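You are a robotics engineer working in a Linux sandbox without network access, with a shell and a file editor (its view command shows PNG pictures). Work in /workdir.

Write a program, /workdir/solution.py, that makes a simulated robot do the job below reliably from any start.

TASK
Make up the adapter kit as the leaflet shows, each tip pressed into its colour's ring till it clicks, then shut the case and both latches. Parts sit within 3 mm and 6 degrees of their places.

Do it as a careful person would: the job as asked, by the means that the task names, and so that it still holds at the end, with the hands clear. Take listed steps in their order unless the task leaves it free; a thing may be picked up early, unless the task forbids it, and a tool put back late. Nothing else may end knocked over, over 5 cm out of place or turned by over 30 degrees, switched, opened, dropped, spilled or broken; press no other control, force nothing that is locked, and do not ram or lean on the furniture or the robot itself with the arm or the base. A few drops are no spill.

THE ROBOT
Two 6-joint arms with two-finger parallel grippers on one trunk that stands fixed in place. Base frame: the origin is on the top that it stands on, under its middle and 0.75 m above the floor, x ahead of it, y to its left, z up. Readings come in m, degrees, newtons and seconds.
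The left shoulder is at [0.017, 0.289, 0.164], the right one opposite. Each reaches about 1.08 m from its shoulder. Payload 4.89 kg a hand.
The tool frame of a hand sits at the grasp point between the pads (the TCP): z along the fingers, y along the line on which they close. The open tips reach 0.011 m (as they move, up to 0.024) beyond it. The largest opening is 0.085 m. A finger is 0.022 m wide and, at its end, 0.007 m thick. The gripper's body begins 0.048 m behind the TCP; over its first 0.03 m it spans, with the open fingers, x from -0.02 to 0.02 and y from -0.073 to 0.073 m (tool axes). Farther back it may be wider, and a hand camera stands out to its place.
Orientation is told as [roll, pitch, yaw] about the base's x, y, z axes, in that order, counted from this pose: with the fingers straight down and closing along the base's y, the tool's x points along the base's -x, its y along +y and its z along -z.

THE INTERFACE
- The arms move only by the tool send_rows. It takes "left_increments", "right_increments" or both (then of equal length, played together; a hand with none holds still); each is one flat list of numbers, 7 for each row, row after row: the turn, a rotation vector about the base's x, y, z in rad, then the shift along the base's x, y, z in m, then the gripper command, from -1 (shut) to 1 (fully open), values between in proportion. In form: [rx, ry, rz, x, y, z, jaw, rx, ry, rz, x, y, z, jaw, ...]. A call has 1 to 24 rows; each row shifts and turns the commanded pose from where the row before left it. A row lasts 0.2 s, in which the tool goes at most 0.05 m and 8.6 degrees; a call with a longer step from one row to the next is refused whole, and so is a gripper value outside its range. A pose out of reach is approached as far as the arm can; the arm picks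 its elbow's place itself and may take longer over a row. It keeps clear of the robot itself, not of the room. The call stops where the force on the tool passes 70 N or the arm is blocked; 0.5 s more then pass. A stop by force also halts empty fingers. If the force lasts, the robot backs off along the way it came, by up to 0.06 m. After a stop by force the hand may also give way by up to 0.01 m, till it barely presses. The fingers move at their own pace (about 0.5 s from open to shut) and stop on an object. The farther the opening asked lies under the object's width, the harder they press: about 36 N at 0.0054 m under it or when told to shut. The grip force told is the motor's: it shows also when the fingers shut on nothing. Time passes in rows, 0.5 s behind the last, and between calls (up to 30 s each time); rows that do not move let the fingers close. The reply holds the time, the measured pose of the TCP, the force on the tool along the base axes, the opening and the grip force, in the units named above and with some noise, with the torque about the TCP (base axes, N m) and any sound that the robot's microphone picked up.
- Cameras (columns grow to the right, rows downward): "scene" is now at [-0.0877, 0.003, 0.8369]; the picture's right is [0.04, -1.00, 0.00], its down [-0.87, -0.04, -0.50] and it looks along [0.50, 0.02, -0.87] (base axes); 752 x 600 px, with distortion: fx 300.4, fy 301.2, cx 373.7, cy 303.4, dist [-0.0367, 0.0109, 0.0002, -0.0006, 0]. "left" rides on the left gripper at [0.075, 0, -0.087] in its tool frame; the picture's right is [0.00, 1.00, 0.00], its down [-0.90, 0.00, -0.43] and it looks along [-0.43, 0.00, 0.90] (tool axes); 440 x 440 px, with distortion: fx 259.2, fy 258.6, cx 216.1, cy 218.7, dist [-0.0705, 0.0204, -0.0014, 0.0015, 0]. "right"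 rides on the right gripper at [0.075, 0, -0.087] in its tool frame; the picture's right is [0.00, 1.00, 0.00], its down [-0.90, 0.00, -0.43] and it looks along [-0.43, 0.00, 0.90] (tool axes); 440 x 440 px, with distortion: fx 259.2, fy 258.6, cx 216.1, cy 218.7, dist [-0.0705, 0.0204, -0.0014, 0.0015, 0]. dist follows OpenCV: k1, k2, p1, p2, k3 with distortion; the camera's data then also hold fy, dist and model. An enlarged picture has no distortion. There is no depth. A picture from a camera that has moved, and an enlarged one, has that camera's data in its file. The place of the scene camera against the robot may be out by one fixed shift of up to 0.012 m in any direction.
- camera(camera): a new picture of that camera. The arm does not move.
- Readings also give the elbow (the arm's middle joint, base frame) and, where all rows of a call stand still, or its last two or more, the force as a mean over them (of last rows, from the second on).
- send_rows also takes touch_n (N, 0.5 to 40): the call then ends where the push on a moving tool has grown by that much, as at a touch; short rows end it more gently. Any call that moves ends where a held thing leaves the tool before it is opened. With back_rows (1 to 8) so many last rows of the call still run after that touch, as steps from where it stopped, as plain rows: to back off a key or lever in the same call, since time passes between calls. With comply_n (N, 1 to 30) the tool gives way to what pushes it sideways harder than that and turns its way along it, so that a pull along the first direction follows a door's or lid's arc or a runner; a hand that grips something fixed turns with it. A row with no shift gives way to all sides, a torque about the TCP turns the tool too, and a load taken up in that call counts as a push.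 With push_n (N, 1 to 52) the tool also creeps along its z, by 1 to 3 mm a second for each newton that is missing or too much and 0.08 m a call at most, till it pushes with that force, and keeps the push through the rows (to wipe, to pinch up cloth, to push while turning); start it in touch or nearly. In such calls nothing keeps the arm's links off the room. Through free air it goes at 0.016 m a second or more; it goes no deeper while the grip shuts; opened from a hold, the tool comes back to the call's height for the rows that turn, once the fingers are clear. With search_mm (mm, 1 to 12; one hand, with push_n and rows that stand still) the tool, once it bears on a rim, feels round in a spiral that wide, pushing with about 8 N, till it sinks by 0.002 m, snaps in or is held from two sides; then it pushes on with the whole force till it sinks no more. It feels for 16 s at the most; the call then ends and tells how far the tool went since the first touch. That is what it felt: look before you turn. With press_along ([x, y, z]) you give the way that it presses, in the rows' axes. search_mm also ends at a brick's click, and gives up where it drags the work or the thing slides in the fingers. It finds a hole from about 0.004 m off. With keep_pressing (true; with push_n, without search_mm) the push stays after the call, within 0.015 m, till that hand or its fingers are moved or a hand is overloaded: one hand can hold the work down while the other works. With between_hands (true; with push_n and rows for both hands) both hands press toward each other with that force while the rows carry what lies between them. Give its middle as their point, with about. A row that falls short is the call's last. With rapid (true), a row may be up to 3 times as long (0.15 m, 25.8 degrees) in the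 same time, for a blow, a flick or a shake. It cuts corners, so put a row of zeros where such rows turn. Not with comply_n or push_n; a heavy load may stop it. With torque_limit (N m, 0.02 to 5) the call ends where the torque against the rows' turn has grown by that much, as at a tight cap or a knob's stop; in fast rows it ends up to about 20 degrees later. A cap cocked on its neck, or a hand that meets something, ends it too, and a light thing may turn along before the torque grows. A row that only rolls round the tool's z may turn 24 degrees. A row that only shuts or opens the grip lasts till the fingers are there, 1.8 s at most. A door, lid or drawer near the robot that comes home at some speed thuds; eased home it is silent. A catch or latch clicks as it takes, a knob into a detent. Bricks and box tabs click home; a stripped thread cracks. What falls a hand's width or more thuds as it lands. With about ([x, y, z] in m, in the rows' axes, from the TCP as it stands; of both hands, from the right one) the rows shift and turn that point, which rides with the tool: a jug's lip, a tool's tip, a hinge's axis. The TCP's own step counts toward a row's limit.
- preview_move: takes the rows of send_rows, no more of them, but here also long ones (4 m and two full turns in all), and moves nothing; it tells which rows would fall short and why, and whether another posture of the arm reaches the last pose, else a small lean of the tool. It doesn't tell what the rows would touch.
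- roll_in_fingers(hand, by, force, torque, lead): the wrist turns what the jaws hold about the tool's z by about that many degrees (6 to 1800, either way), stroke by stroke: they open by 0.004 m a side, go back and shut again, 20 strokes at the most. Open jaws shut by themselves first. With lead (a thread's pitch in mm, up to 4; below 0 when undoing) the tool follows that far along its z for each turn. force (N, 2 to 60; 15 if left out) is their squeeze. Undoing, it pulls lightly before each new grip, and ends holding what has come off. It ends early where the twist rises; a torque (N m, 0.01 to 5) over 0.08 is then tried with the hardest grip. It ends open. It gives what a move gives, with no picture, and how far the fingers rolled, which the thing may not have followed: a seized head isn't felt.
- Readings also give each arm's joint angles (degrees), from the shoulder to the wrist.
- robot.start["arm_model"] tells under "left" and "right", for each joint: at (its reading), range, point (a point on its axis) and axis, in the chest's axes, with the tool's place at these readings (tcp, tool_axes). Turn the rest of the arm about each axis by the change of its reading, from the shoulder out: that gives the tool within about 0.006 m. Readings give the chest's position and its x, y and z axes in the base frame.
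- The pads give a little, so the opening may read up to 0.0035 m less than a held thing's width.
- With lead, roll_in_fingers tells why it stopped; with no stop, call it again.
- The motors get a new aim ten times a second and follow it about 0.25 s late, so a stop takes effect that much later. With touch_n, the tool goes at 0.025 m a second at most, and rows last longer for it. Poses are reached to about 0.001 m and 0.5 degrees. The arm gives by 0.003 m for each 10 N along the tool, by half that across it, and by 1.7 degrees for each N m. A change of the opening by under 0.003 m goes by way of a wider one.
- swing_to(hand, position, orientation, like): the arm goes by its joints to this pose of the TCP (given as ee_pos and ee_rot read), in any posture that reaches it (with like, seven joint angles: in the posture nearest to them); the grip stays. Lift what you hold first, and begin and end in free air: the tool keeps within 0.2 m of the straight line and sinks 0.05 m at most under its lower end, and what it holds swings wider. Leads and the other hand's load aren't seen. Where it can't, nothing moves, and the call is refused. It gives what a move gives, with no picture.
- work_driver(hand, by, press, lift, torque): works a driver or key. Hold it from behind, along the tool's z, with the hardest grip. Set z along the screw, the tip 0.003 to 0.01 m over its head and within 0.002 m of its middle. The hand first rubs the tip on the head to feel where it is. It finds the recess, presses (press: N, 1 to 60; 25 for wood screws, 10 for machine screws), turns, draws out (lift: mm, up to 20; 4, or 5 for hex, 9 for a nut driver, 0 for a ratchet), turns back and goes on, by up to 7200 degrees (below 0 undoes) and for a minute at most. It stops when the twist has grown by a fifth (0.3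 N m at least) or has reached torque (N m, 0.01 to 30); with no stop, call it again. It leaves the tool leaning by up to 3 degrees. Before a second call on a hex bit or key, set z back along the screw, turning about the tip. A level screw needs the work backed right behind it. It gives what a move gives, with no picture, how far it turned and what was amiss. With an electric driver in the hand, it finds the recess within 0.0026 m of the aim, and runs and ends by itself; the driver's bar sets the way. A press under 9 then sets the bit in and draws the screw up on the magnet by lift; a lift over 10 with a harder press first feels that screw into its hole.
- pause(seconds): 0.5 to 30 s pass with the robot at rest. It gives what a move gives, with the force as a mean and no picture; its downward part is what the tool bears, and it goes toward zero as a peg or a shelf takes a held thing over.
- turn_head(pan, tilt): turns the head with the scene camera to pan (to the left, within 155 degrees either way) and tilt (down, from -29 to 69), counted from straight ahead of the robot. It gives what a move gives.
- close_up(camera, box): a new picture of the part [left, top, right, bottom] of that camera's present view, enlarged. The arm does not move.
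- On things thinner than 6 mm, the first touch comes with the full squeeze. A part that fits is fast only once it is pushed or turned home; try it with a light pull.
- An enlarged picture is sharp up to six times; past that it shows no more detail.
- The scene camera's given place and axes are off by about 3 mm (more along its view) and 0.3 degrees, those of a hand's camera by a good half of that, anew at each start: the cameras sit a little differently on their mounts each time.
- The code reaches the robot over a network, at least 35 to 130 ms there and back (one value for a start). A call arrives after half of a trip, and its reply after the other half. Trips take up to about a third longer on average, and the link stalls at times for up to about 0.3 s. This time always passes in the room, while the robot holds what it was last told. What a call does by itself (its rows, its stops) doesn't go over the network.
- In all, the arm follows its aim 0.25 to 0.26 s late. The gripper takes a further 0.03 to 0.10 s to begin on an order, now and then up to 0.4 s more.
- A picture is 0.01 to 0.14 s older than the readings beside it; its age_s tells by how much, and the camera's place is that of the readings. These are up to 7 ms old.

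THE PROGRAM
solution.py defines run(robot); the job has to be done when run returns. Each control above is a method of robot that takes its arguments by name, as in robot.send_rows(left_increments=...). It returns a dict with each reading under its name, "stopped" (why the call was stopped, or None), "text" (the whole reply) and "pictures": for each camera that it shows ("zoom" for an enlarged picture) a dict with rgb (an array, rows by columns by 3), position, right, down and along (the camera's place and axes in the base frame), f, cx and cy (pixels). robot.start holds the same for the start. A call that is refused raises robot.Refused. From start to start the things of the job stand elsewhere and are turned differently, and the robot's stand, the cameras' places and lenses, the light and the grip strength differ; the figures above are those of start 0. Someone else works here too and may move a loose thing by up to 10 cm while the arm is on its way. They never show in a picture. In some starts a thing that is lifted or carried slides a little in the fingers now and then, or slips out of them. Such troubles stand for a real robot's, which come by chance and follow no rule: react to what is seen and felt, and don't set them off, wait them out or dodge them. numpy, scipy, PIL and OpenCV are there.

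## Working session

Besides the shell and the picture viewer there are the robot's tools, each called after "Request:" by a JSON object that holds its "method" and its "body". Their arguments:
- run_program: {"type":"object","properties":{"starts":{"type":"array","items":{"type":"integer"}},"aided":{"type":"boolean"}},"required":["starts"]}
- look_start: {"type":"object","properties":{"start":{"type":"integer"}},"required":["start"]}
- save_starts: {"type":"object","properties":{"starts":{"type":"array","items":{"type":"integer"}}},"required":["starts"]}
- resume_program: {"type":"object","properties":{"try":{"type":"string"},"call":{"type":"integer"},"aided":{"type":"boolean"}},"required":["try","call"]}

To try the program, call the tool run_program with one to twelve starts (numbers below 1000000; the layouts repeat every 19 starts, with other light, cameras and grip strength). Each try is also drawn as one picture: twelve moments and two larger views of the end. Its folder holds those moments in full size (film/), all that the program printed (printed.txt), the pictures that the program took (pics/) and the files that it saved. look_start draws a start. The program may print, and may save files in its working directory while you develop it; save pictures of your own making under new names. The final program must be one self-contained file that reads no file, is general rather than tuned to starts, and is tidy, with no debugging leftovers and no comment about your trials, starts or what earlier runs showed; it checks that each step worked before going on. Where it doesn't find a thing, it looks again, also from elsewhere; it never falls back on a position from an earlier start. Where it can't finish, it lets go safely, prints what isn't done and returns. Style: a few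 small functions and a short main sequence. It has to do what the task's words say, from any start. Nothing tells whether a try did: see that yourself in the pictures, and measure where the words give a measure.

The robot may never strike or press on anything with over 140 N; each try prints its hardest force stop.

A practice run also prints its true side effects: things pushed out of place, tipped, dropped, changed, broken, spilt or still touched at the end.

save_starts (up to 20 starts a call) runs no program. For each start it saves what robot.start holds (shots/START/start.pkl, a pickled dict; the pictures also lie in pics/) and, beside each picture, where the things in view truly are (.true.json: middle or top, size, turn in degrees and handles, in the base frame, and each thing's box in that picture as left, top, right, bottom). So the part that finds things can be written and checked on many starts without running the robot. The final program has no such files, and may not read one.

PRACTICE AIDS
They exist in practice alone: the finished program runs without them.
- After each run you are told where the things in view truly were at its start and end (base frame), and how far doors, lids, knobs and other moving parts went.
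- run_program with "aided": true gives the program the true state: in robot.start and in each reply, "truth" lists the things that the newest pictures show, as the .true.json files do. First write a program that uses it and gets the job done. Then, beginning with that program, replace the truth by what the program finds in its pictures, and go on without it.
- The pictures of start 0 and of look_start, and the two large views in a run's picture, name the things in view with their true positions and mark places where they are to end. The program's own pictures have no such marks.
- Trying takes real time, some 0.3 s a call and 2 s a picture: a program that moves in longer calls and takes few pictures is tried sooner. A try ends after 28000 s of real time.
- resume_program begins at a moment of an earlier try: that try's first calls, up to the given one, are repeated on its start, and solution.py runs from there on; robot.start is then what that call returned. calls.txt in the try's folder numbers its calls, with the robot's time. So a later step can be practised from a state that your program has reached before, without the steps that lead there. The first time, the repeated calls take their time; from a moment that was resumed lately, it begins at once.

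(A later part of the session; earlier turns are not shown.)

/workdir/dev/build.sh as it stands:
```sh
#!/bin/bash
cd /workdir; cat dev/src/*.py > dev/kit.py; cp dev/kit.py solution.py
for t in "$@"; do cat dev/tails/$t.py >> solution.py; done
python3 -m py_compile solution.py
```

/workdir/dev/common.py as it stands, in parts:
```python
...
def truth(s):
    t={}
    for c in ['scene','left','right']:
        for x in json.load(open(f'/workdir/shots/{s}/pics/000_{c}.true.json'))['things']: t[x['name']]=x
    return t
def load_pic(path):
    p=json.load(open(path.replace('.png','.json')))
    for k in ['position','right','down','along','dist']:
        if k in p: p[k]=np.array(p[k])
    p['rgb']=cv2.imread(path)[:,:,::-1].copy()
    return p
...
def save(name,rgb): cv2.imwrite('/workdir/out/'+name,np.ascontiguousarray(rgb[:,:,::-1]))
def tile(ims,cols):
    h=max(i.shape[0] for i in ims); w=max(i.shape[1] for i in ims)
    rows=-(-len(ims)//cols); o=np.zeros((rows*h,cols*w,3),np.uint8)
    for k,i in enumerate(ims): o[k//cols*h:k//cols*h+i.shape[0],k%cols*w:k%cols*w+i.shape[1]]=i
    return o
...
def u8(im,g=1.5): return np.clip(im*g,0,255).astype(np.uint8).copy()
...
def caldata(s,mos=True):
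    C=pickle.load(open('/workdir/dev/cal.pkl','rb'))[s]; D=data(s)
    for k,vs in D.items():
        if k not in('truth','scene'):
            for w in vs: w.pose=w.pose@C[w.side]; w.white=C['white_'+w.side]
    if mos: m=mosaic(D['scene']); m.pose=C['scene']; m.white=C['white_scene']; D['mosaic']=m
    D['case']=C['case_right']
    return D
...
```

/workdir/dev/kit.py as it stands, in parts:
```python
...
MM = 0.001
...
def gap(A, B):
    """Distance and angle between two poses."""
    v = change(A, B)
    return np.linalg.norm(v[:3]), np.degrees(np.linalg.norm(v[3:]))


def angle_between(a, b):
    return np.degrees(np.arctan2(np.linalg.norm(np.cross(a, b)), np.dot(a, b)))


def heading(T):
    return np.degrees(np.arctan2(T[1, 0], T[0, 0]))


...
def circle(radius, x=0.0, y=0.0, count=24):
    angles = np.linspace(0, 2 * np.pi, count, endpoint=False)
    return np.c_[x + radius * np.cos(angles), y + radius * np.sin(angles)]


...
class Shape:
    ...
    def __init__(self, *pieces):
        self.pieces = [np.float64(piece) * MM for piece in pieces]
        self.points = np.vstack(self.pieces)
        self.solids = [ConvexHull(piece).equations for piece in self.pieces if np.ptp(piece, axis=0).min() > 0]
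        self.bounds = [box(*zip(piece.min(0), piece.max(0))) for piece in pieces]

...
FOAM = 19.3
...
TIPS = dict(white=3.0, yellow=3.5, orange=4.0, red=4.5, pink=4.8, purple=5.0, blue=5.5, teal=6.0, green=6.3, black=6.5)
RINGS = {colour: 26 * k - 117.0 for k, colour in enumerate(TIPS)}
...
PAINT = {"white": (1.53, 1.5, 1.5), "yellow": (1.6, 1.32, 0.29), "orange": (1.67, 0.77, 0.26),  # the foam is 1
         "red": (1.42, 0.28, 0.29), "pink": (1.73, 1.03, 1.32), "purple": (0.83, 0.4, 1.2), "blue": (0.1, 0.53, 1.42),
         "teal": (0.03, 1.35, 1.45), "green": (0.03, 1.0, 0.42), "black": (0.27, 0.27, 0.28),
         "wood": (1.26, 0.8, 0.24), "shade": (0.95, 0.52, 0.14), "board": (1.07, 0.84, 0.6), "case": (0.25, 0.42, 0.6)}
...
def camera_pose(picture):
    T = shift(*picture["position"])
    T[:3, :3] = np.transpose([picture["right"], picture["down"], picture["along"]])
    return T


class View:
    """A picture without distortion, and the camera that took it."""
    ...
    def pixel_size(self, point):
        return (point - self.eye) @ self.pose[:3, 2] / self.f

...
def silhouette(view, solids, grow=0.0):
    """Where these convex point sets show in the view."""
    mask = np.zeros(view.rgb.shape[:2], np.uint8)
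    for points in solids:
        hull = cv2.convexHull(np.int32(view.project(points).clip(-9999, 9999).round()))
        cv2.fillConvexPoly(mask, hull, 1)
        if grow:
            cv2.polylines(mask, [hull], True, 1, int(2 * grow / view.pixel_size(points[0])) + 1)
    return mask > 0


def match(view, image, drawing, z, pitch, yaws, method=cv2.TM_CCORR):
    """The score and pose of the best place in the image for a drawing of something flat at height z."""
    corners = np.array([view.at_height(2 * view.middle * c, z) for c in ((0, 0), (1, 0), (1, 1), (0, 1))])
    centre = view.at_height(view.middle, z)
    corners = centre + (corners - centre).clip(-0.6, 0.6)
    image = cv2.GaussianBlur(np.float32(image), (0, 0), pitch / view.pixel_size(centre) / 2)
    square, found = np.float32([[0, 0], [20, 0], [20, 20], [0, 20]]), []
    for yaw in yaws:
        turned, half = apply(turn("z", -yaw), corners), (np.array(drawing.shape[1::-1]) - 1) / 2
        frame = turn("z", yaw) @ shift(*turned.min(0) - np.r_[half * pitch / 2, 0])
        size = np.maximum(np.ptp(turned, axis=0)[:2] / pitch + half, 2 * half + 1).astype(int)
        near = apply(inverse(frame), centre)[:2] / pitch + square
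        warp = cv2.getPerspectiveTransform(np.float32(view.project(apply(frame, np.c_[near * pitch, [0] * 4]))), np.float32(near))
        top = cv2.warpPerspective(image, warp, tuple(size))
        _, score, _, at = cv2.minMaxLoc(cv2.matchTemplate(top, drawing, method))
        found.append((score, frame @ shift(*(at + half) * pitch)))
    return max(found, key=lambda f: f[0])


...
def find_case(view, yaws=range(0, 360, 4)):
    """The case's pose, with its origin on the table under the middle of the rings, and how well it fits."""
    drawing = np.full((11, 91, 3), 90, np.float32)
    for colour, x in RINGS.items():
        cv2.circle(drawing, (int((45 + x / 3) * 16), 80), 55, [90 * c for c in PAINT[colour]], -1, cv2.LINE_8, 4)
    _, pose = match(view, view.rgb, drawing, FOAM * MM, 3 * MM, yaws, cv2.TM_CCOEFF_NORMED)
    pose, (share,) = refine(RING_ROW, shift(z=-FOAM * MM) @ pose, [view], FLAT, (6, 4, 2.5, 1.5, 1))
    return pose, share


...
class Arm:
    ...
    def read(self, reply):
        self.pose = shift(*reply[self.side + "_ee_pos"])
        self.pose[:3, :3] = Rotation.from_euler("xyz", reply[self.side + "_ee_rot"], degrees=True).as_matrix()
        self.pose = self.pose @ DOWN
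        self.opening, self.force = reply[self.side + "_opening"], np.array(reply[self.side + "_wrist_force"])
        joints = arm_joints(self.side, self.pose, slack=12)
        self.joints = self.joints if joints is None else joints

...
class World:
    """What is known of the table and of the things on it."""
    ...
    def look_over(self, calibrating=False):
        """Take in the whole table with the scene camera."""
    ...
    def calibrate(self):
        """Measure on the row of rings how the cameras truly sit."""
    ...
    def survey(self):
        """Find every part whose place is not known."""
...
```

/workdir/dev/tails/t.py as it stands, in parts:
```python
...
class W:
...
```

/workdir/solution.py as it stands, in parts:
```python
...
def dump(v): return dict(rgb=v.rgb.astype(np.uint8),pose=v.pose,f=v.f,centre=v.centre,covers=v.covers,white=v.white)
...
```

Request:
{"method": "run_program", "body": {"starts": [0,9], "aided": true}}

```text
start 0: the program crashed; ended at 719 s after 212 calls; force stops 0; side effects: none; picture: runs/023_start0/film.png
truly, at the start (base frame, m): kit case middle [0.31, 0.126, 0.011], turned -92.0 degrees; white power brick middle [0.346, 0.375, 0.019], turned -89.0 degrees; tied white lead middle [0.277, 0.371, 0.016], turned -92.0 degrees; slant pin mains head middle [0.161, 0.124, 0.019], turned 11.0 degrees; flat pin mains head middle [0.198, -0.065, 0.025], turned -91.0 degrees; three pin mains head middle [0.351, -0.313, 0.037], turned 65.0 degrees; white barrel tip middle [0.381, -0.402, 0.006], turned 62.0 degrees; yellow barrel tip middle [0.154, 0.025, 0.017], turned -30.0 degrees; red barrel tip middle [0.398, -0.195, 0.017], turned -25.0 degrees; pink barrel tip middle [0.158, -0.177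, 0.017], turned -16.0 degrees; purple barrel tip middle [0.26, -0.2, 0.023], turned -90.0 degrees; blue barrel tip middle [0.398, -0.074, 0.017], turned -140.0 degrees; teal barrel tip middle [0.306, -0.325, 0.017], turned 171.0 degrees; green barrel tip middle [0.409, -0.333, 0.017], turned -110.0 degrees; black barrel tip middle [0.149, 0.056, 0.006], turned 99.0 degrees; kit case lid middle [0.476, 0.121, 0.109], turned to 108.0 degrees (shut 0.0, open 108.0)
truly, at the end (base frame, m): kit case middle [0.31, 0.126, 0.011], turned -92.0 degrees; white power brick middle [0.346, 0.375, 0.019], turned -89.0 degrees; tied white lead middle [0.277, 0.371, 0.016], turned -92.0 degrees; black car plug middle [0.231, 0.48, 0.012], turned 11.0 degrees; slant pin mains head middle [0.161, 0.124, 0.019], turned 11.0 degrees; round pin mains head middle [0.178, -0.338, 0.033], turned -46.0 degrees; flat pin mains head middle [0.198, -0.065, 0.025], turned -91.0 degrees; three pin mains head middle [0.351, -0.313, 0.037], turned 65.0 degrees; white barrel tip middle [0.381, -0.402, 0.006], turned 62.0 degrees; yellow barrel tip middle [0.154, 0.025, 0.017], turned -30.0 degrees; orange barrel tip middle [0.184, -0.381, 0.017], turned -48.0 degrees; red barrel tip middle [0.398, -0.195, 0.017], turned -25.0 degrees; pink barrel tip middle [0.158, -0.177, 0.017], turned -16.0 degrees; purple barrel tip middle [0.26, -0.2, 0.023], turned -90.0 degrees; blue barrel tip middle [0.398, -0.074, 0.017], turned -140.0 degrees; teal barrel tip middle [0.306, -0.325, 0.017], turned 171.0 degrees
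truly, parts that move: kit case lid turns from 0 (shut) to 108 (open) degrees: 108 at the start, 108 to 108 on the way, 108 at the end; right orange latch turns from 0 (shut) to 80 (open) degrees: 80 at the start, 80 to 80 on the way, 80 at the end; left orange latch turns from 0 (shut) to 80 (open) degrees: 80 at the start, 80 to 80 on the way, 80 at the end
Traceback (most recent call last):
  File "solution.py", line 1096, in run
    w.look_over(); w.calibrate(); w.survey()
                                  ~~~~~~~~^^
  File "solution.py", line 1073, in survey
    score, near = spot(view, name, self.free(view, name, dismissed))
                                   ~~~~~~~~~^^^^^^^^^^^^^^^^^^^^^^^
  File "solution.py", line 1033, in free
    free[silhouette(view, corners(lid + view.covers) + parts + ring + dismissed, 1.5 * MM)] = 0
         ~~~~~~~~~~^^^^^^^^^^^^^^^^^^^^^^^^^^^^^^^^^^^^^^^^^^^^^^^^^^^^^^^^^^^^^^^^^^^^^^^
  File "solution.py", line 539, in silhouette
    cv2.polylines(mask, [hull], True, 1, int(2 * grow / view.pixel_size(points[0])) + 1)
    ~~~~~~~~~~~~~^^^^^^^^^^^^^^^^^^^^^^^^^^^^^^^^^^^^^^^^^^^^^^^^^^^^^^^^^^^^^^^^^^^^^^^
cv2.error: OpenCV(4.12.0) /io/opencv/modules/imgproc/src/drawing.cpp:2057: error: (-215:Assertion failed) pts && npts && ncontours >= 0 && 0 <= thickness && thickness <= MAX_THICKNESS && 0 <= shift && shift <= XY_SHIFT in function 'polylines'

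start 9: the program ran to its end; ended at 33 s after 24 calls; force stops 0; side effects: none; picture: runs/023_start9/film.png
truly, at the start (base frame, m): kit case middle [0.275, 0.067, 0.011], turned 165.0 degrees; white power brick middle [0.425, 0.309, 0.019], turned -88.0 degrees; tied white lead middle [0.356, 0.304, 0.016], turned -91.0 degrees; black car plug middle [0.27, 0.336, 0.016], turned 93.0 degrees; slant pin mains head middle [0.451, -0.211, 0.028], turned -69.0 degrees; round pin mains head middle [0.383, -0.178, 0.041], turned -90.0 degrees; flat pin mains head middle [0.307, -0.409, 0.018], turned 131.0 degrees; three pin mains head middle [0.395, -0.391, 0.021], turned -154.0 degrees; white barrel tip middle [0.454, -0.375, 0.006], turned 179.0 degrees; yellow barrel tip middle [0.43, -0.443, 0.017], turned -159.0 degrees; orange barrel tip middle [0.425, -0.106, 0.017], turned 118.0 degrees; red barrel tip middle [0.465, -0.054, 0.017], turned 119.0 degrees; purple barrel tip middle [0.21, -0.22, 0.017], turned -146.0 degrees; blue barrel tip middle [0.201, -0.19, 0.017], turned -77.0 degrees; teal barrel tip middle [0.205, -0.27, 0.017], turned -123.0 degrees; green barrel tip middle [0.395, -0.11, 0.006], turned 176.0 degrees
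truly, at the end (base frame, m): kit case middle [0.275, 0.067, 0.011], turned 165.0 degrees; white power brick middle [0.425, 0.309, 0.019], turned -88.0 degrees; tied white lead middle [0.356, 0.304, 0.016], turned -91.0 degrees; black car plug middle [0.27, 0.336, 0.016], turned 93.0 degrees; slant pin mains head middle [0.451, -0.211, 0.028], turned -69.0 degrees; round pin mains head middle [0.383, -0.178, 0.041], turned -90.0 degrees; white barrel tip middle [0.454, -0.375, 0.006], turned 179.0 degrees; orange barrel tip middle [0.425, -0.106, 0.017], turned 118.0 degrees; red barrel tip middle [0.465, -0.054, 0.017], turned 119.0 degrees; pink barrel tip middle [0.21, -0.304, 0.017], turned 131.0 degrees; purple barrel tip middle [0.21, -0.22, 0.017], turned -146.0 degrees; blue barrel tip middle [0.201, -0.19, 0.017], turned -77.0 degrees; teal barrel tip middle [0.205, -0.27, 0.017], turned -123.0 degrees; green barrel tip middle [0.395, -0.11, 0.006], turned 176.0 degrees; left orange latch middle [0.381, 0.157, 0.014], turned to 80.0 degrees (shut 0.0, open 80.0); right orange latch middle [0.226, 0.197, 0.014], turned to 80.0 degrees (shut 0.0, open 80.0)
truly, parts that move: left orange latch turns from 0 (shut) to 80 (open) degrees: 80 at the start, 80 to 80 on the way, 80 at the end; right orange latch turns from 0 (shut) to 80 (open) degrees: 80 at the start, 80 to 80 on the way, 80 at the end
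TROUBLE the right camera does not find the rings
t 54 cpu 5 rec 0 []
```

```bash
cd /workdir/dev; ls ../runs/023_start9 ../runs/023_start9/pics; cat ../runs/023_start9/calls.txt | cut -c1-150; cat > sheet2.py <<'E'
import sys
from common import *
run=sys.argv[1]; idx=[int(a) for a in sys.argv[4:]]; cols=int(sys.argv[2]); k=float(sys.argv[3])
ims=[]
for i in idx:
    f=glob.glob(f'/workdir/runs/{run}/pics/{i:03d}_*.png')
    if f: im=cv2.resize(u8(cv2.imread(f[0])[:,:,::-1],1.3),None,fx=k,fy=k,interpolation=cv2.INTER_AREA); cv2.putText(im,str(i),(3,16),0,0.6,(255,0,0),2); ims.append(im)
if os.path.exists('/workdir/out/o.png'): os.remove('/workdir/out/o.png')
save('o.png',tile(ims,cols))
E
python3 sheet2.py 023_start9 3 1 10 11 12 13 14 15
```

```text
../runs/023_start9:
calls.txt
film
film.png
pics
printed.txt
solution.py
world.pkl

../runs/023_start9/pics:
000_left.json
000_left.png
000_right.json
000_right.png
000_scene.json
000_scene.png
001_left.json
001_left.png
002_right.json
002_right.png
003_scene.json
003_scene.png
007_zoom.json
007_zoom.png
008_zoom.json
008_zoom.png
009_zoom.json
009_zoom.png
010_zoom.json
010_zoom.png
011_zoom.json
011_zoom.png
012_zoom.json
012_zoom.png
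015_zoom.json
015_zoom.png
017_zoom.json
017_zoom.png
019_zoom.json
019_zoom.png
024_zoom.json
024_zoom.png
026_zoom.json
026_zoom.png
029_zoom.json
029_zoom.png
1 0.1 s camera
2 0.2 s camera
3 0.3 s camera
4 3.9 s send_rows
5 7.0 s send_rows
6 7.1 s close_up
7 7.2 s close_up
8 7.4 s close_up
9 7.5 s close_up
10 7.6 s close_up
11 7.7 s close_up
12 15.0 s send_rows
13 15.1 s close_up
14 17.4 s send_rows
15 17.5 s close_up
16 20.0 s send_rows
17 20.1 s close_up
18 23.6 s send_rows
19 27.3 s send_rows
20 27.4 s close_up
21 29.8 s send_rows
22 29.9 s close_up
23 33.2 s send_rows
24 33.3 s close_up
```

View /workdir/out/o.png

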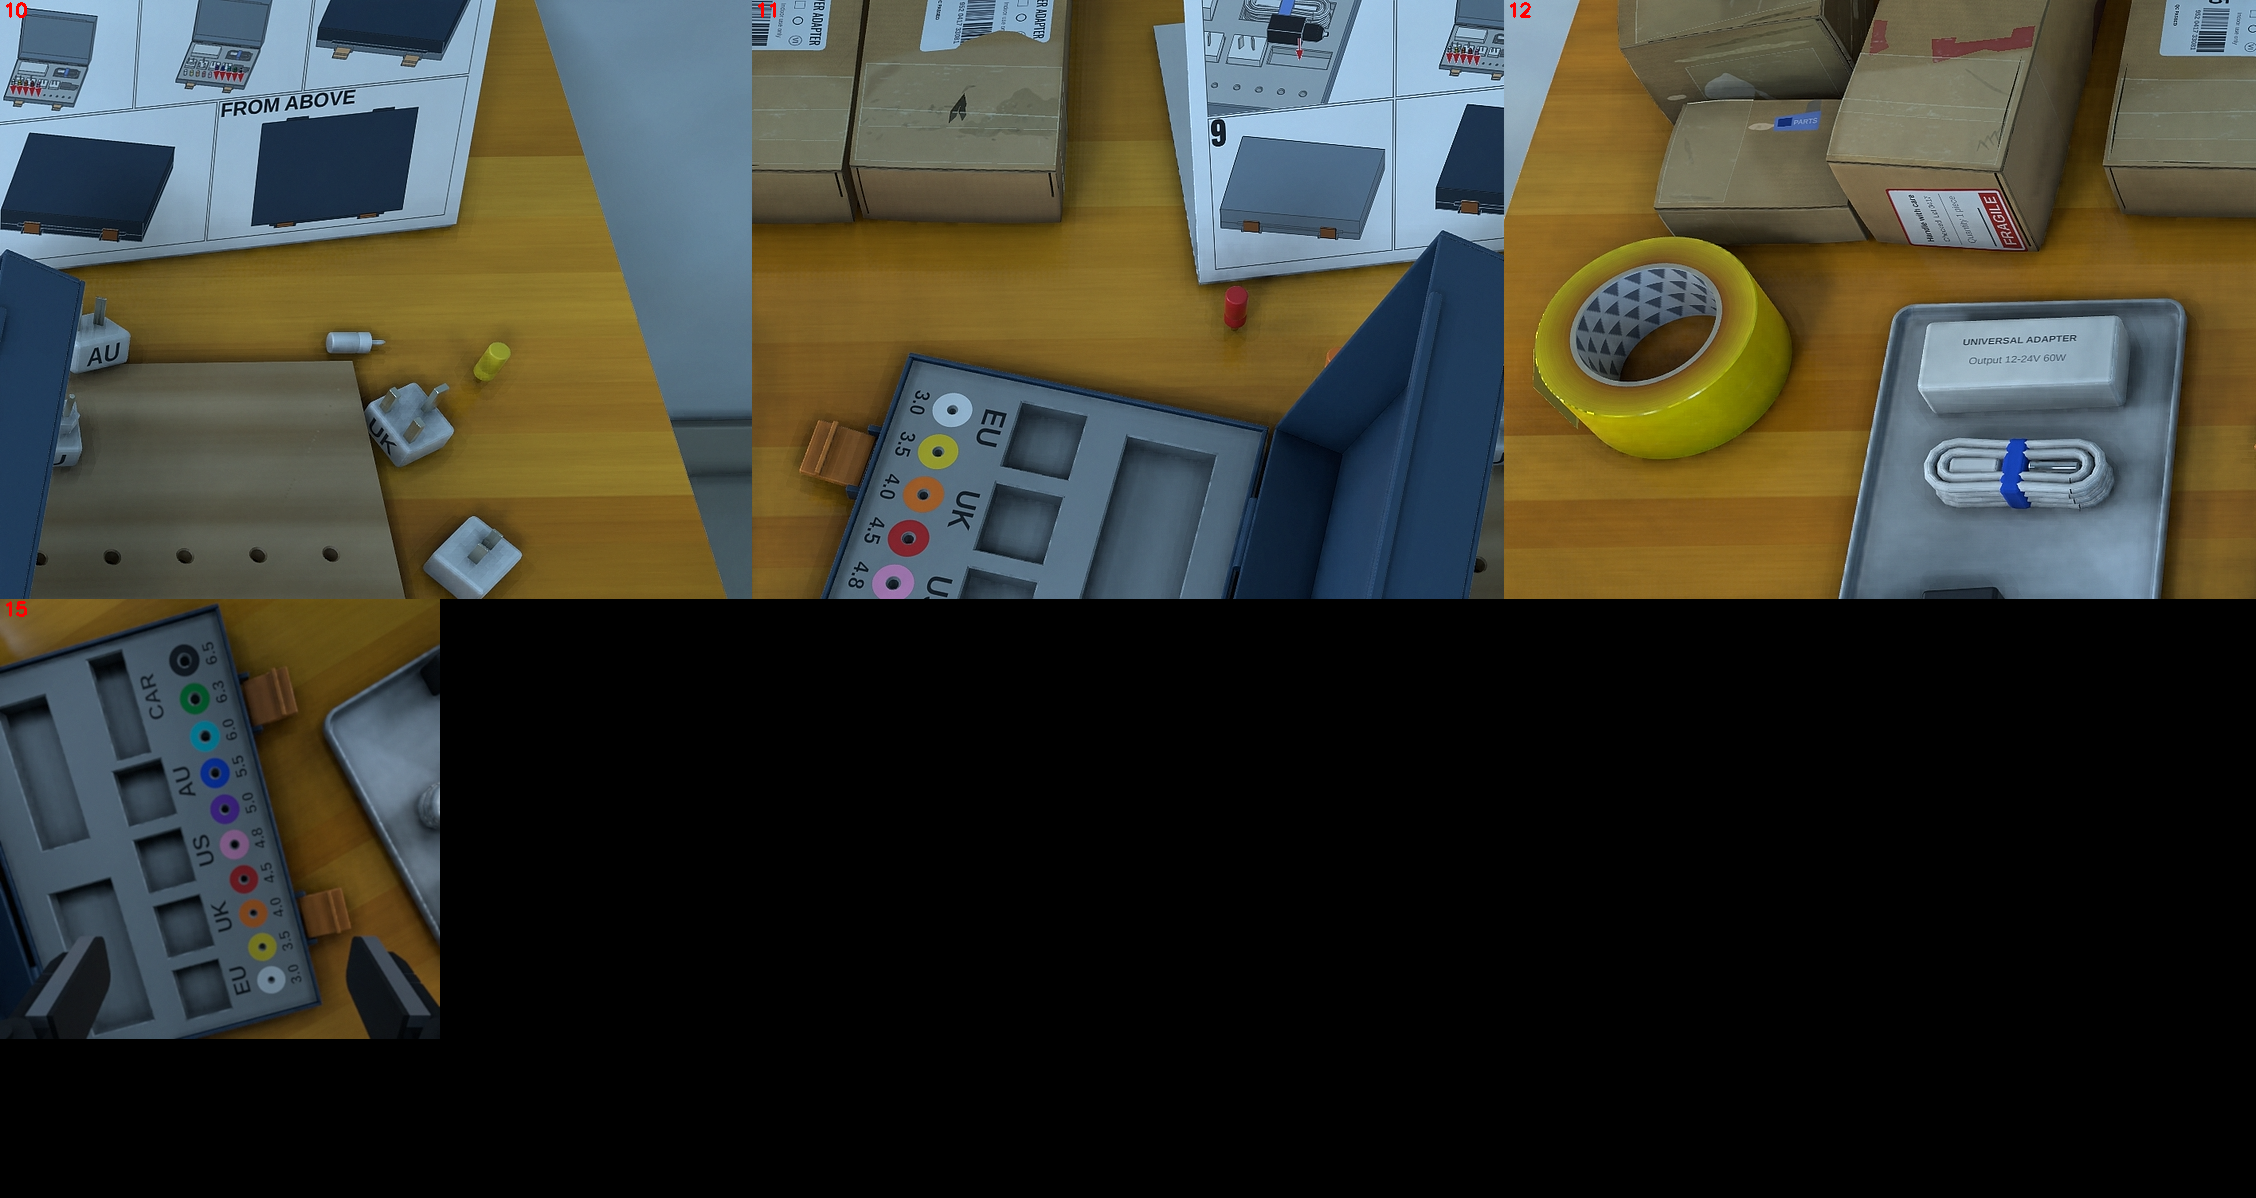

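```bash
cd /workdir/dev; df -h /workdir | tail -1; python3 sheet2.py 023_start9 3 0.8 24 26 29
```

```text
/dev/vda        252G  2.5G   79G   4% /
```

View /workdir/out/o.png

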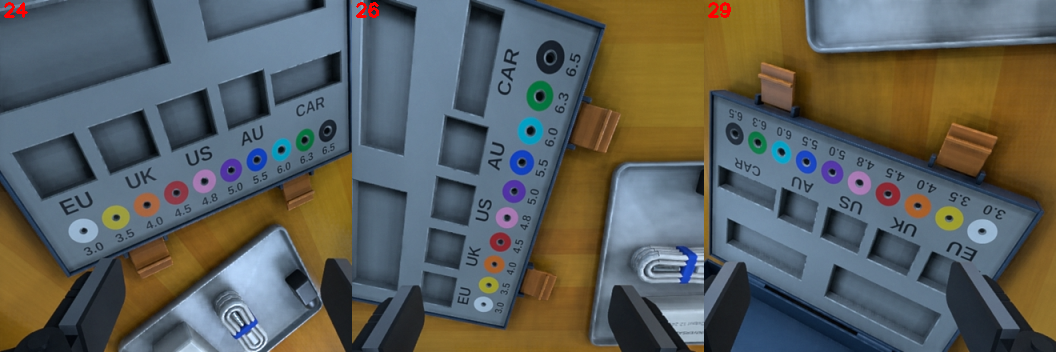

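```bash
cd /workdir/dev; cat > tails/dbg.py <<'E'


# ---- development harness
import pickle, time, traceback, sys
NAME={'white power brick':'brick','tied white lead':'lead','black car plug':'car plug','round pin mains head':'EU','three pin mains head':'UK','flat pin mains head':'US','slant pin mains head':'AU','kit case':'case',**{c+' barrel tip':c for c in TIPS}}
class Rec:
    def __init__(s,r): s.r=r; s.calls=[]; s.start=r.start; s.Refused=r.Refused; s.truth={}; s.note(r.start)
    def note(s,reply):
        for t in reply.get('truth') or []: s.truth[NAME.get(t['name'],t['name'])]=dict(t,call=len(s.calls))
    def __getattr__(s,n):
        def f(**k):
            reply=getattr(s.r,n)(**k); s.note(reply)
            c=dict(reply); c['pictures']={a:dict(p,rgb=cv2.imencode('.png',p['rgb'])[1]) for a,p in (reply.get('pictures') or {}).items()}
            s.calls.append((n,k,c))
            if reply.get('stopped') or 'heard' in reply['text']: say('   ',n,{a:b for a,b in k.items() if 'incr' not in a},'stopped:',reply.get('stopped'),[l for l in reply['text'].splitlines() if 'heard' in l])
            return reply
        return f
LINES=[]; R=None; W=[]
def say(*a):
    LINES.append(f"{len(R.calls):4d} "+' '.join(str(x) for x in a))
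    if getattr(R.r,'offline',0): print(LINES[-1])
def P(T): return f"[{' '.join('%.1f'%(1000*x) for x in T[:3,3])} y{heading(T):.0f} t{angle_between(T[:3,2],[0,0,1]):.0f}]"
def show(x):
    if isinstance(x,np.ndarray): return P(x) if x.shape==(4,4) else np.round(x,3).tolist() if x.size<8 else '..'
    if isinstance(x,float): return round(x,3)
    if isinstance(x,(list,tuple)): return '('+','.join(str(show(y)) for y in x)+')' if len(x)<7 else '..'
    if isinstance(x,Arm): return x.side
    return x if isinstance(x,(str,int,bool,type(None))) else '_'
def traced(f,label):
    def g(*a,**k):
        t=time.process_time()
        try: r=f(*a,**k)
        except Trouble as e: say(label,show(a),'TROUBLE',e); raise
        t=time.process_time()-t
        say(label,show(a),'->',show(r),f'{t:.0f}s' if t>3 else ''); return r
    return g
for n in TRACE:
    if '.' in n: c,m=n.split('.'); setattr(globals()[c],m,traced(getattr(globals()[c],m),m))
    else: globals()[n]=traced(globals()[n],n)
_init=World.__init__
def init(s,*a): W.append(s); _init(s,*a)
World.__init__=init
_run=run
def run(robot):
    global R
    R=Rec(robot); t0=time.time(); c0=time.process_time()
    try: _run(R)
    finally:
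        print('real',round(time.time()-t0),'cpu',round(time.process_time()-c0),'calls',len(R.calls),'troubles',sum('TROUBLE' in l for l in LINES))
        if not getattr(robot,'offline',0):
            open('log.txt','w').write('\n'.join(LINES)+'\n'); pickle.dump((dict(R.start),R.calls),open('tape.pkl','wb'))
E
cat > replay.py <<'E'
"python3 replay.py RUN [own]: replays a recorded run offline with the present solution.py (or the run's own)"
import sys,pickle,glob,cv2,numpy as np
class Diverged(BaseException): pass
class Fake:
    offline=1
    class Refused(Exception): pass
    def __init__(s,run,tol=2e-3,until=None): s.start,s.calls=pickle.load(open(glob.glob(f'/workdir/runs/{run}/**/tape.pkl',recursive=True)[0],'rb')); s.k=0; s.tol=tol; s.until=until
    def __getattr__(s,n):
        def f(**k):
            if s.k>=len(s.calls) or s.k==s.until: raise Diverged('end of tape')
            m,a,r=s.calls[s.k]; s.k+=1
            if m!=n or set(a)!=set(k) or any('incr' in x and np.abs(np.reshape(a[x],(-1,7))[:,:6].sum(0)-np.reshape(k[x],(-1,7))[:,:6].sum(0)).max()>s.tol for x in a): raise Diverged(f'call {s.k}: {m} vs {n}')
            r=dict(r); r['pictures']={c:dict(p,rgb=cv2.imdecode(p['rgb'],1)) for c,p in r['pictures'].items()}; return r
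        return f
def load(run,own=True):
    g={'__name__':'sol'}; p=f'/workdir/runs/{run}/solution.py' if own else '/workdir/solution.py'; exec(compile(open(p).read(),p,'exec'),g); return g
def go(g,run,quiet=False,**k):
    if quiet: g['say']=lambda *a:None
    try: g['run'](Fake(run,**k))
    except Diverged as e: print('stop:',e)
    return g['W'][-1]
if __name__=='__main__': go(load(sys.argv[1],len(sys.argv)>2),sys.argv[1])
E
cat > tails/survey.py <<'E'

TRACE=['recognise','spot','find_case','World.inspect']
def run(robot):
    w=World(robot)
    try:
        w.look_over(); w.calibrate(); w.survey()
    except Trouble as e: print('TROUBLE',e)
    pickle.dump(dict(parts=w.parts,case=w.case,stands=w.stands,clutter=(w.clutter.rgb,w.clutter.pose,w.clutter.f,w.clutter.centre)),open('world.pkl','wb'))
E
python3 - <<'E'
p='/workdir/dev/src/34_find.py'; s=open(p).read()
s=s.replace('''    for points in solids:
        hull''','''    for points in solids:
        if view.pixel_size(points).min() * view.f < 0.01:  # it reaches behind the camera
            continue
        hull''')
s=s.replace('''def match(view, image, drawing, z, pitch, yaws, method=cv2.TM_CCORR):''','''def match(view, image, drawing, z, pitch, yaws):''').replace("cv2.matchTemplate(top, drawing, method)","cv2.matchTemplate(top, drawing, cv2.TM_CCORR)")
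s=s.replace('''    drawing = np.full((11, 91, 3), 90, np.float32)
    for colour, x in RINGS.items():
        cv2.circle(drawing, (int((45 + x / 3) * 16), 80), 55, [90 * c for c in PAINT[colour]], -1, cv2.LINE_8, 4)
    _, pose = match(view, view.rgb, drawing, FOAM * MM, 3 * MM, yaws, cv2.TM_CCOEFF_NORMED)
''','''    drawing = np.ones((11, 91, 3), np.float32)
    for colour, x in RINGS.items():
        cv2.circle(drawing, (int((45 + x / 3) * 16), 80), 55, PAINT[colour], -1, cv2.LINE_8, 4)
    _, pose = match(view, np.log(view.rgb + 25), drawing - drawing.mean((0, 1)), FOAM * MM, 3 * MM, yaws)
''')
open(p,'w').write(s)
E
./build.sh; cat > /tmp/t3.py <<'E'
import sys; sys.path.insert(0,'/workdir/dev')
from common import *
from kit import *
for s in range(19):
    D=caldata(s); m=D['mosaic']; o=[find_case(m)]+[find_case(v,heading(D['case'])+np.arange(-4,5,2)) for v in D['cal_left']+D['cal_right']]
    print(s,[(round(gap(P,D['case'])[0]*1000,1),round(sh,2)) for P,sh in o if gap(P,D['case'])[0]>0.001 or sh<.6],end='; ')
E
python3 /tmp/t3.py | sed 's/np.float64//g'
```

```text
0 [((281.2), (0.08)), ((131.3), (0.17)), ((136.5), (0.13)), ((139.7), (0.17)), ((127.4), (0.13)), ((148.7), (0.17)), ((207.3), (0.19))]; 1 [((689.8), (0.08)), ((129.6), (0.08)), ((138.2), (0.04)), ((119.4), (0.08)), ((127.0), (0.11)), ((147.5), (0.05)), ((214.4), (0.12))]; 2 [((698.0), (0.07)), ((112.2), (0.03)), ((108.3), (0.1)), ((243.7), (0.17)), ((142.8), (0.06)), ((150.0), (0.05)), ((124.6), (0.08))]; 3 [((222.6), (0.04)), ((122.3), (0.11)), ((243.4), (0.1)), ((120.7), (0.06)), ((132.8), (0.1)), ((134.3), (0.11)), ((125.3), (0.06))]; 4 [((650.8), (0.08)), ((137.3), (0.03)), ((113.5), (0.05)), ((130.8), (0.03)), ((138.2), (0.03)), ((111.5), (0.07)), ((231.9), (0.1))]; 5 [((419.3), (0.1)), ((131.9),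 (0.04)), ((106.4), (0.07)), ((244.1), (0.15)), ((122.8), (0.04)), ((102.7), (0.08)), ((111.3), (0.06))]; 6 [((651.8), (0.04)), ((141.7), (0.04)), ((108.0), (0.06)), ((125.5), (0.02)), ((111.2), (0.03)), ((126.8), (0.13)), ((148.7), (0.07))]; 7 [((259.6), (0.04)), ((133.8), (0.02)), ((104.3), (0.05)), ((260.5), (0.1)), ((131.5), (0.11)), ((111.5), (0.09)), ((120.0), (0.1))]; 8 [((634.8), (0.09)), ((126.3), (0.09)), ((103.9), (0.04)), ((120.8), (0.05)), ((125.7), (0.08)), ((107.9), (0.1)), ((175.9), (0.1))]; 9 [((727.7), (0.06)), ((152.3), (0.05)), ((139.8), (0.07)), ((182.9), (0.1)), ((136.3), (0.11)), ((115.6), (0.13)), ((158.6), (0.07))]; 10 [((211.2), (0.12)), ((134.2), (0.05)), ((138.0), (0.12)), ((128.7), (0.08)), ((123.2), (0.13)), ((144.1), (0.11)), ((214.2), (0.18))]; 11 [((499.4), (0.1)), ((108.9), (0.03)), ((139.6), (0.07)), ((139.8), (0.05)), ((104.8), (0.03)), ((109.6), (0.09)), ((114.7), (0.12))]; 12 [((340.6), (0.14)), ((130.0), (0.04)), ((108.5), (0.15)), ((227.2), (0.12)), ((124.7), (0.12)), ((143.3), (0.05)), ((221.9), (0.1))]; 13 [((277.9), (0.05)), ((129.0), (0.04)), ((104.9), (0.04)), ((122.3), (0.04)), ((125.5), (0.07)), ((143.3), (0.05)), ((219.2), (0.14))]; 14 [((487.9), (0.11)), ((130.2), (0.04)), ((140.9), (0.06)), ((114.4), (0.11)), ((124.1), (0.1)), ((145.1), (0.06)), ((207.5), (0.24))]; 15 [((287.1), (0.09)), ((132.8), (0.07)), ((111.7), (0.09)), ((207.5), (0.14)), ((132.3), (0.11)), ((148.6), (0.08)), ((213.8), (0.16))]; 16 [((533.7), (0.1)), ((134.2), (0.04)), ((138.9), (0.07)), ((120.8), (0.06)), ((131.0), (0.06)), ((121.3), (0.05)), ((217.0), (0.14))]; 17 [((637.0), (0.08)), ((123.4), (0.06)), ((101.8), (0.08)), ((261.5), (0.14)), ((117.9), (0.07)), ((107.6), (0.09)), ((115.6), (0.09))]; 18 [((669.8), (0.07)), ((117.9), (0.07)), ((136.9),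 (0.06)), ((116.2), (0.09)), ((128.7), (0.12)), ((147.6), (0.06)), ((215.5), (0.21))]; 
```

```bash
cd /workdir/dev; python3 - <<'E'
p='/workdir/dev/src/34_find.py'; s=open(p).read()
s=s.replace('''    drawing = np.ones((11, 91, 3), np.float32)
    for colour, x in RINGS.items():
        cv2.circle(drawing, (int((45 + x / 3) * 16), 80), 55, PAINT[colour], -1, cv2.LINE_8, 4)
    _, pose = match(view, np.log(view.rgb + 25), drawing - drawing.mean((0, 1)), FOAM * MM, 3 * MM, yaws)
''','''    y, x = np.mgrid[-5:6, -45:46] * 3.0
    drawing = np.zeros((11, 91, 3), np.float32)
    for colour, middle in RINGS.items():
        disc, rim = np.hypot(x - middle, y) < 9.5, abs(np.hypot(x - middle, y) - 13) < 2
        drawing += (disc / disc.sum() - rim / rim.sum())[..., None] * np.log(np.add(PAINT[colour], 0.3) / 1.3)
    _, pose = match(view, np.log(view.rgb + 25), drawing, FOAM * MM, 3 * MM, yaws)
''')
s=s.replace("cv2.warpPerspective(image, warp, tuple(size))","cv2.warpPerspective(image, warp, tuple(size), borderValue=border)").replace("def match(view, image, drawing, z, pitch, yaws):","def match(view, image, drawing, z, pitch, yaws, border=0):").replace("3 * MM, yaws)\n","3 * MM, yaws, (4.5,) * 3)\n")
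open(p,'w').write(s)
E
./build.sh; python3 /tmp/t3.py | sed 's/np.float64//g'; cat > /tmp/t4.py <<'E'
import sys; sys.path.insert(0,'/workdir/dev')
from common import *
from kit import *
W=pickle.load(open('/workdir/runs/023_start9/world.pkl','rb')); print(W['case'][:3,3],heading(W['case']))
for i in (15,17,19,24,26,29):
    p=load_pic(f'/workdir/runs/023_start9/pics/{i:03d}_zoom.png'); v=View(p['rgb'],camera_pose(p),p['f'],(p['cx']-.5,p['cy']-.5))
    P,sh=find_case(v,heading(W['case'])+np.arange(-4,5,2)); print(i,P[:3,3].round(4),round(heading(P),1),round(sh,2))
E
python3 /tmp/t4.py
```

```text
0 []; 1 []; 2 []; 3 []; 4 []; 5 []; 6 []; 7 [((1.1), (0.82)), ((1.1), (0.83))]; 8 []; 9 []; 10 []; 11 []; 12 []; 13 []; 14 []; 15 []; 16 []; 17 []; 18 []; [ 2.90241896e-01  1.27405280e-01 -2.74653456e-09] 165.3890486301133
15 [ 0.2922  0.1259 -0.    ] 165.4 0.49
17 [ 0.2901  0.1247 -0.    ] 165.3 0.39
19 [ 0.2923  0.1251 -0.    ] 165.4 0.48
24 [ 0.2887  0.1315 -0.    ] 165.4 0.84
26 [ 0.2925  0.131  -0.    ] 165.5 0.72
29 [ 0.2933  0.1261 -0.    ] 165.5 0.55
```

```bash
cd /workdir/dev; ./build.sh survey dbg
```

```text
(no output)
```

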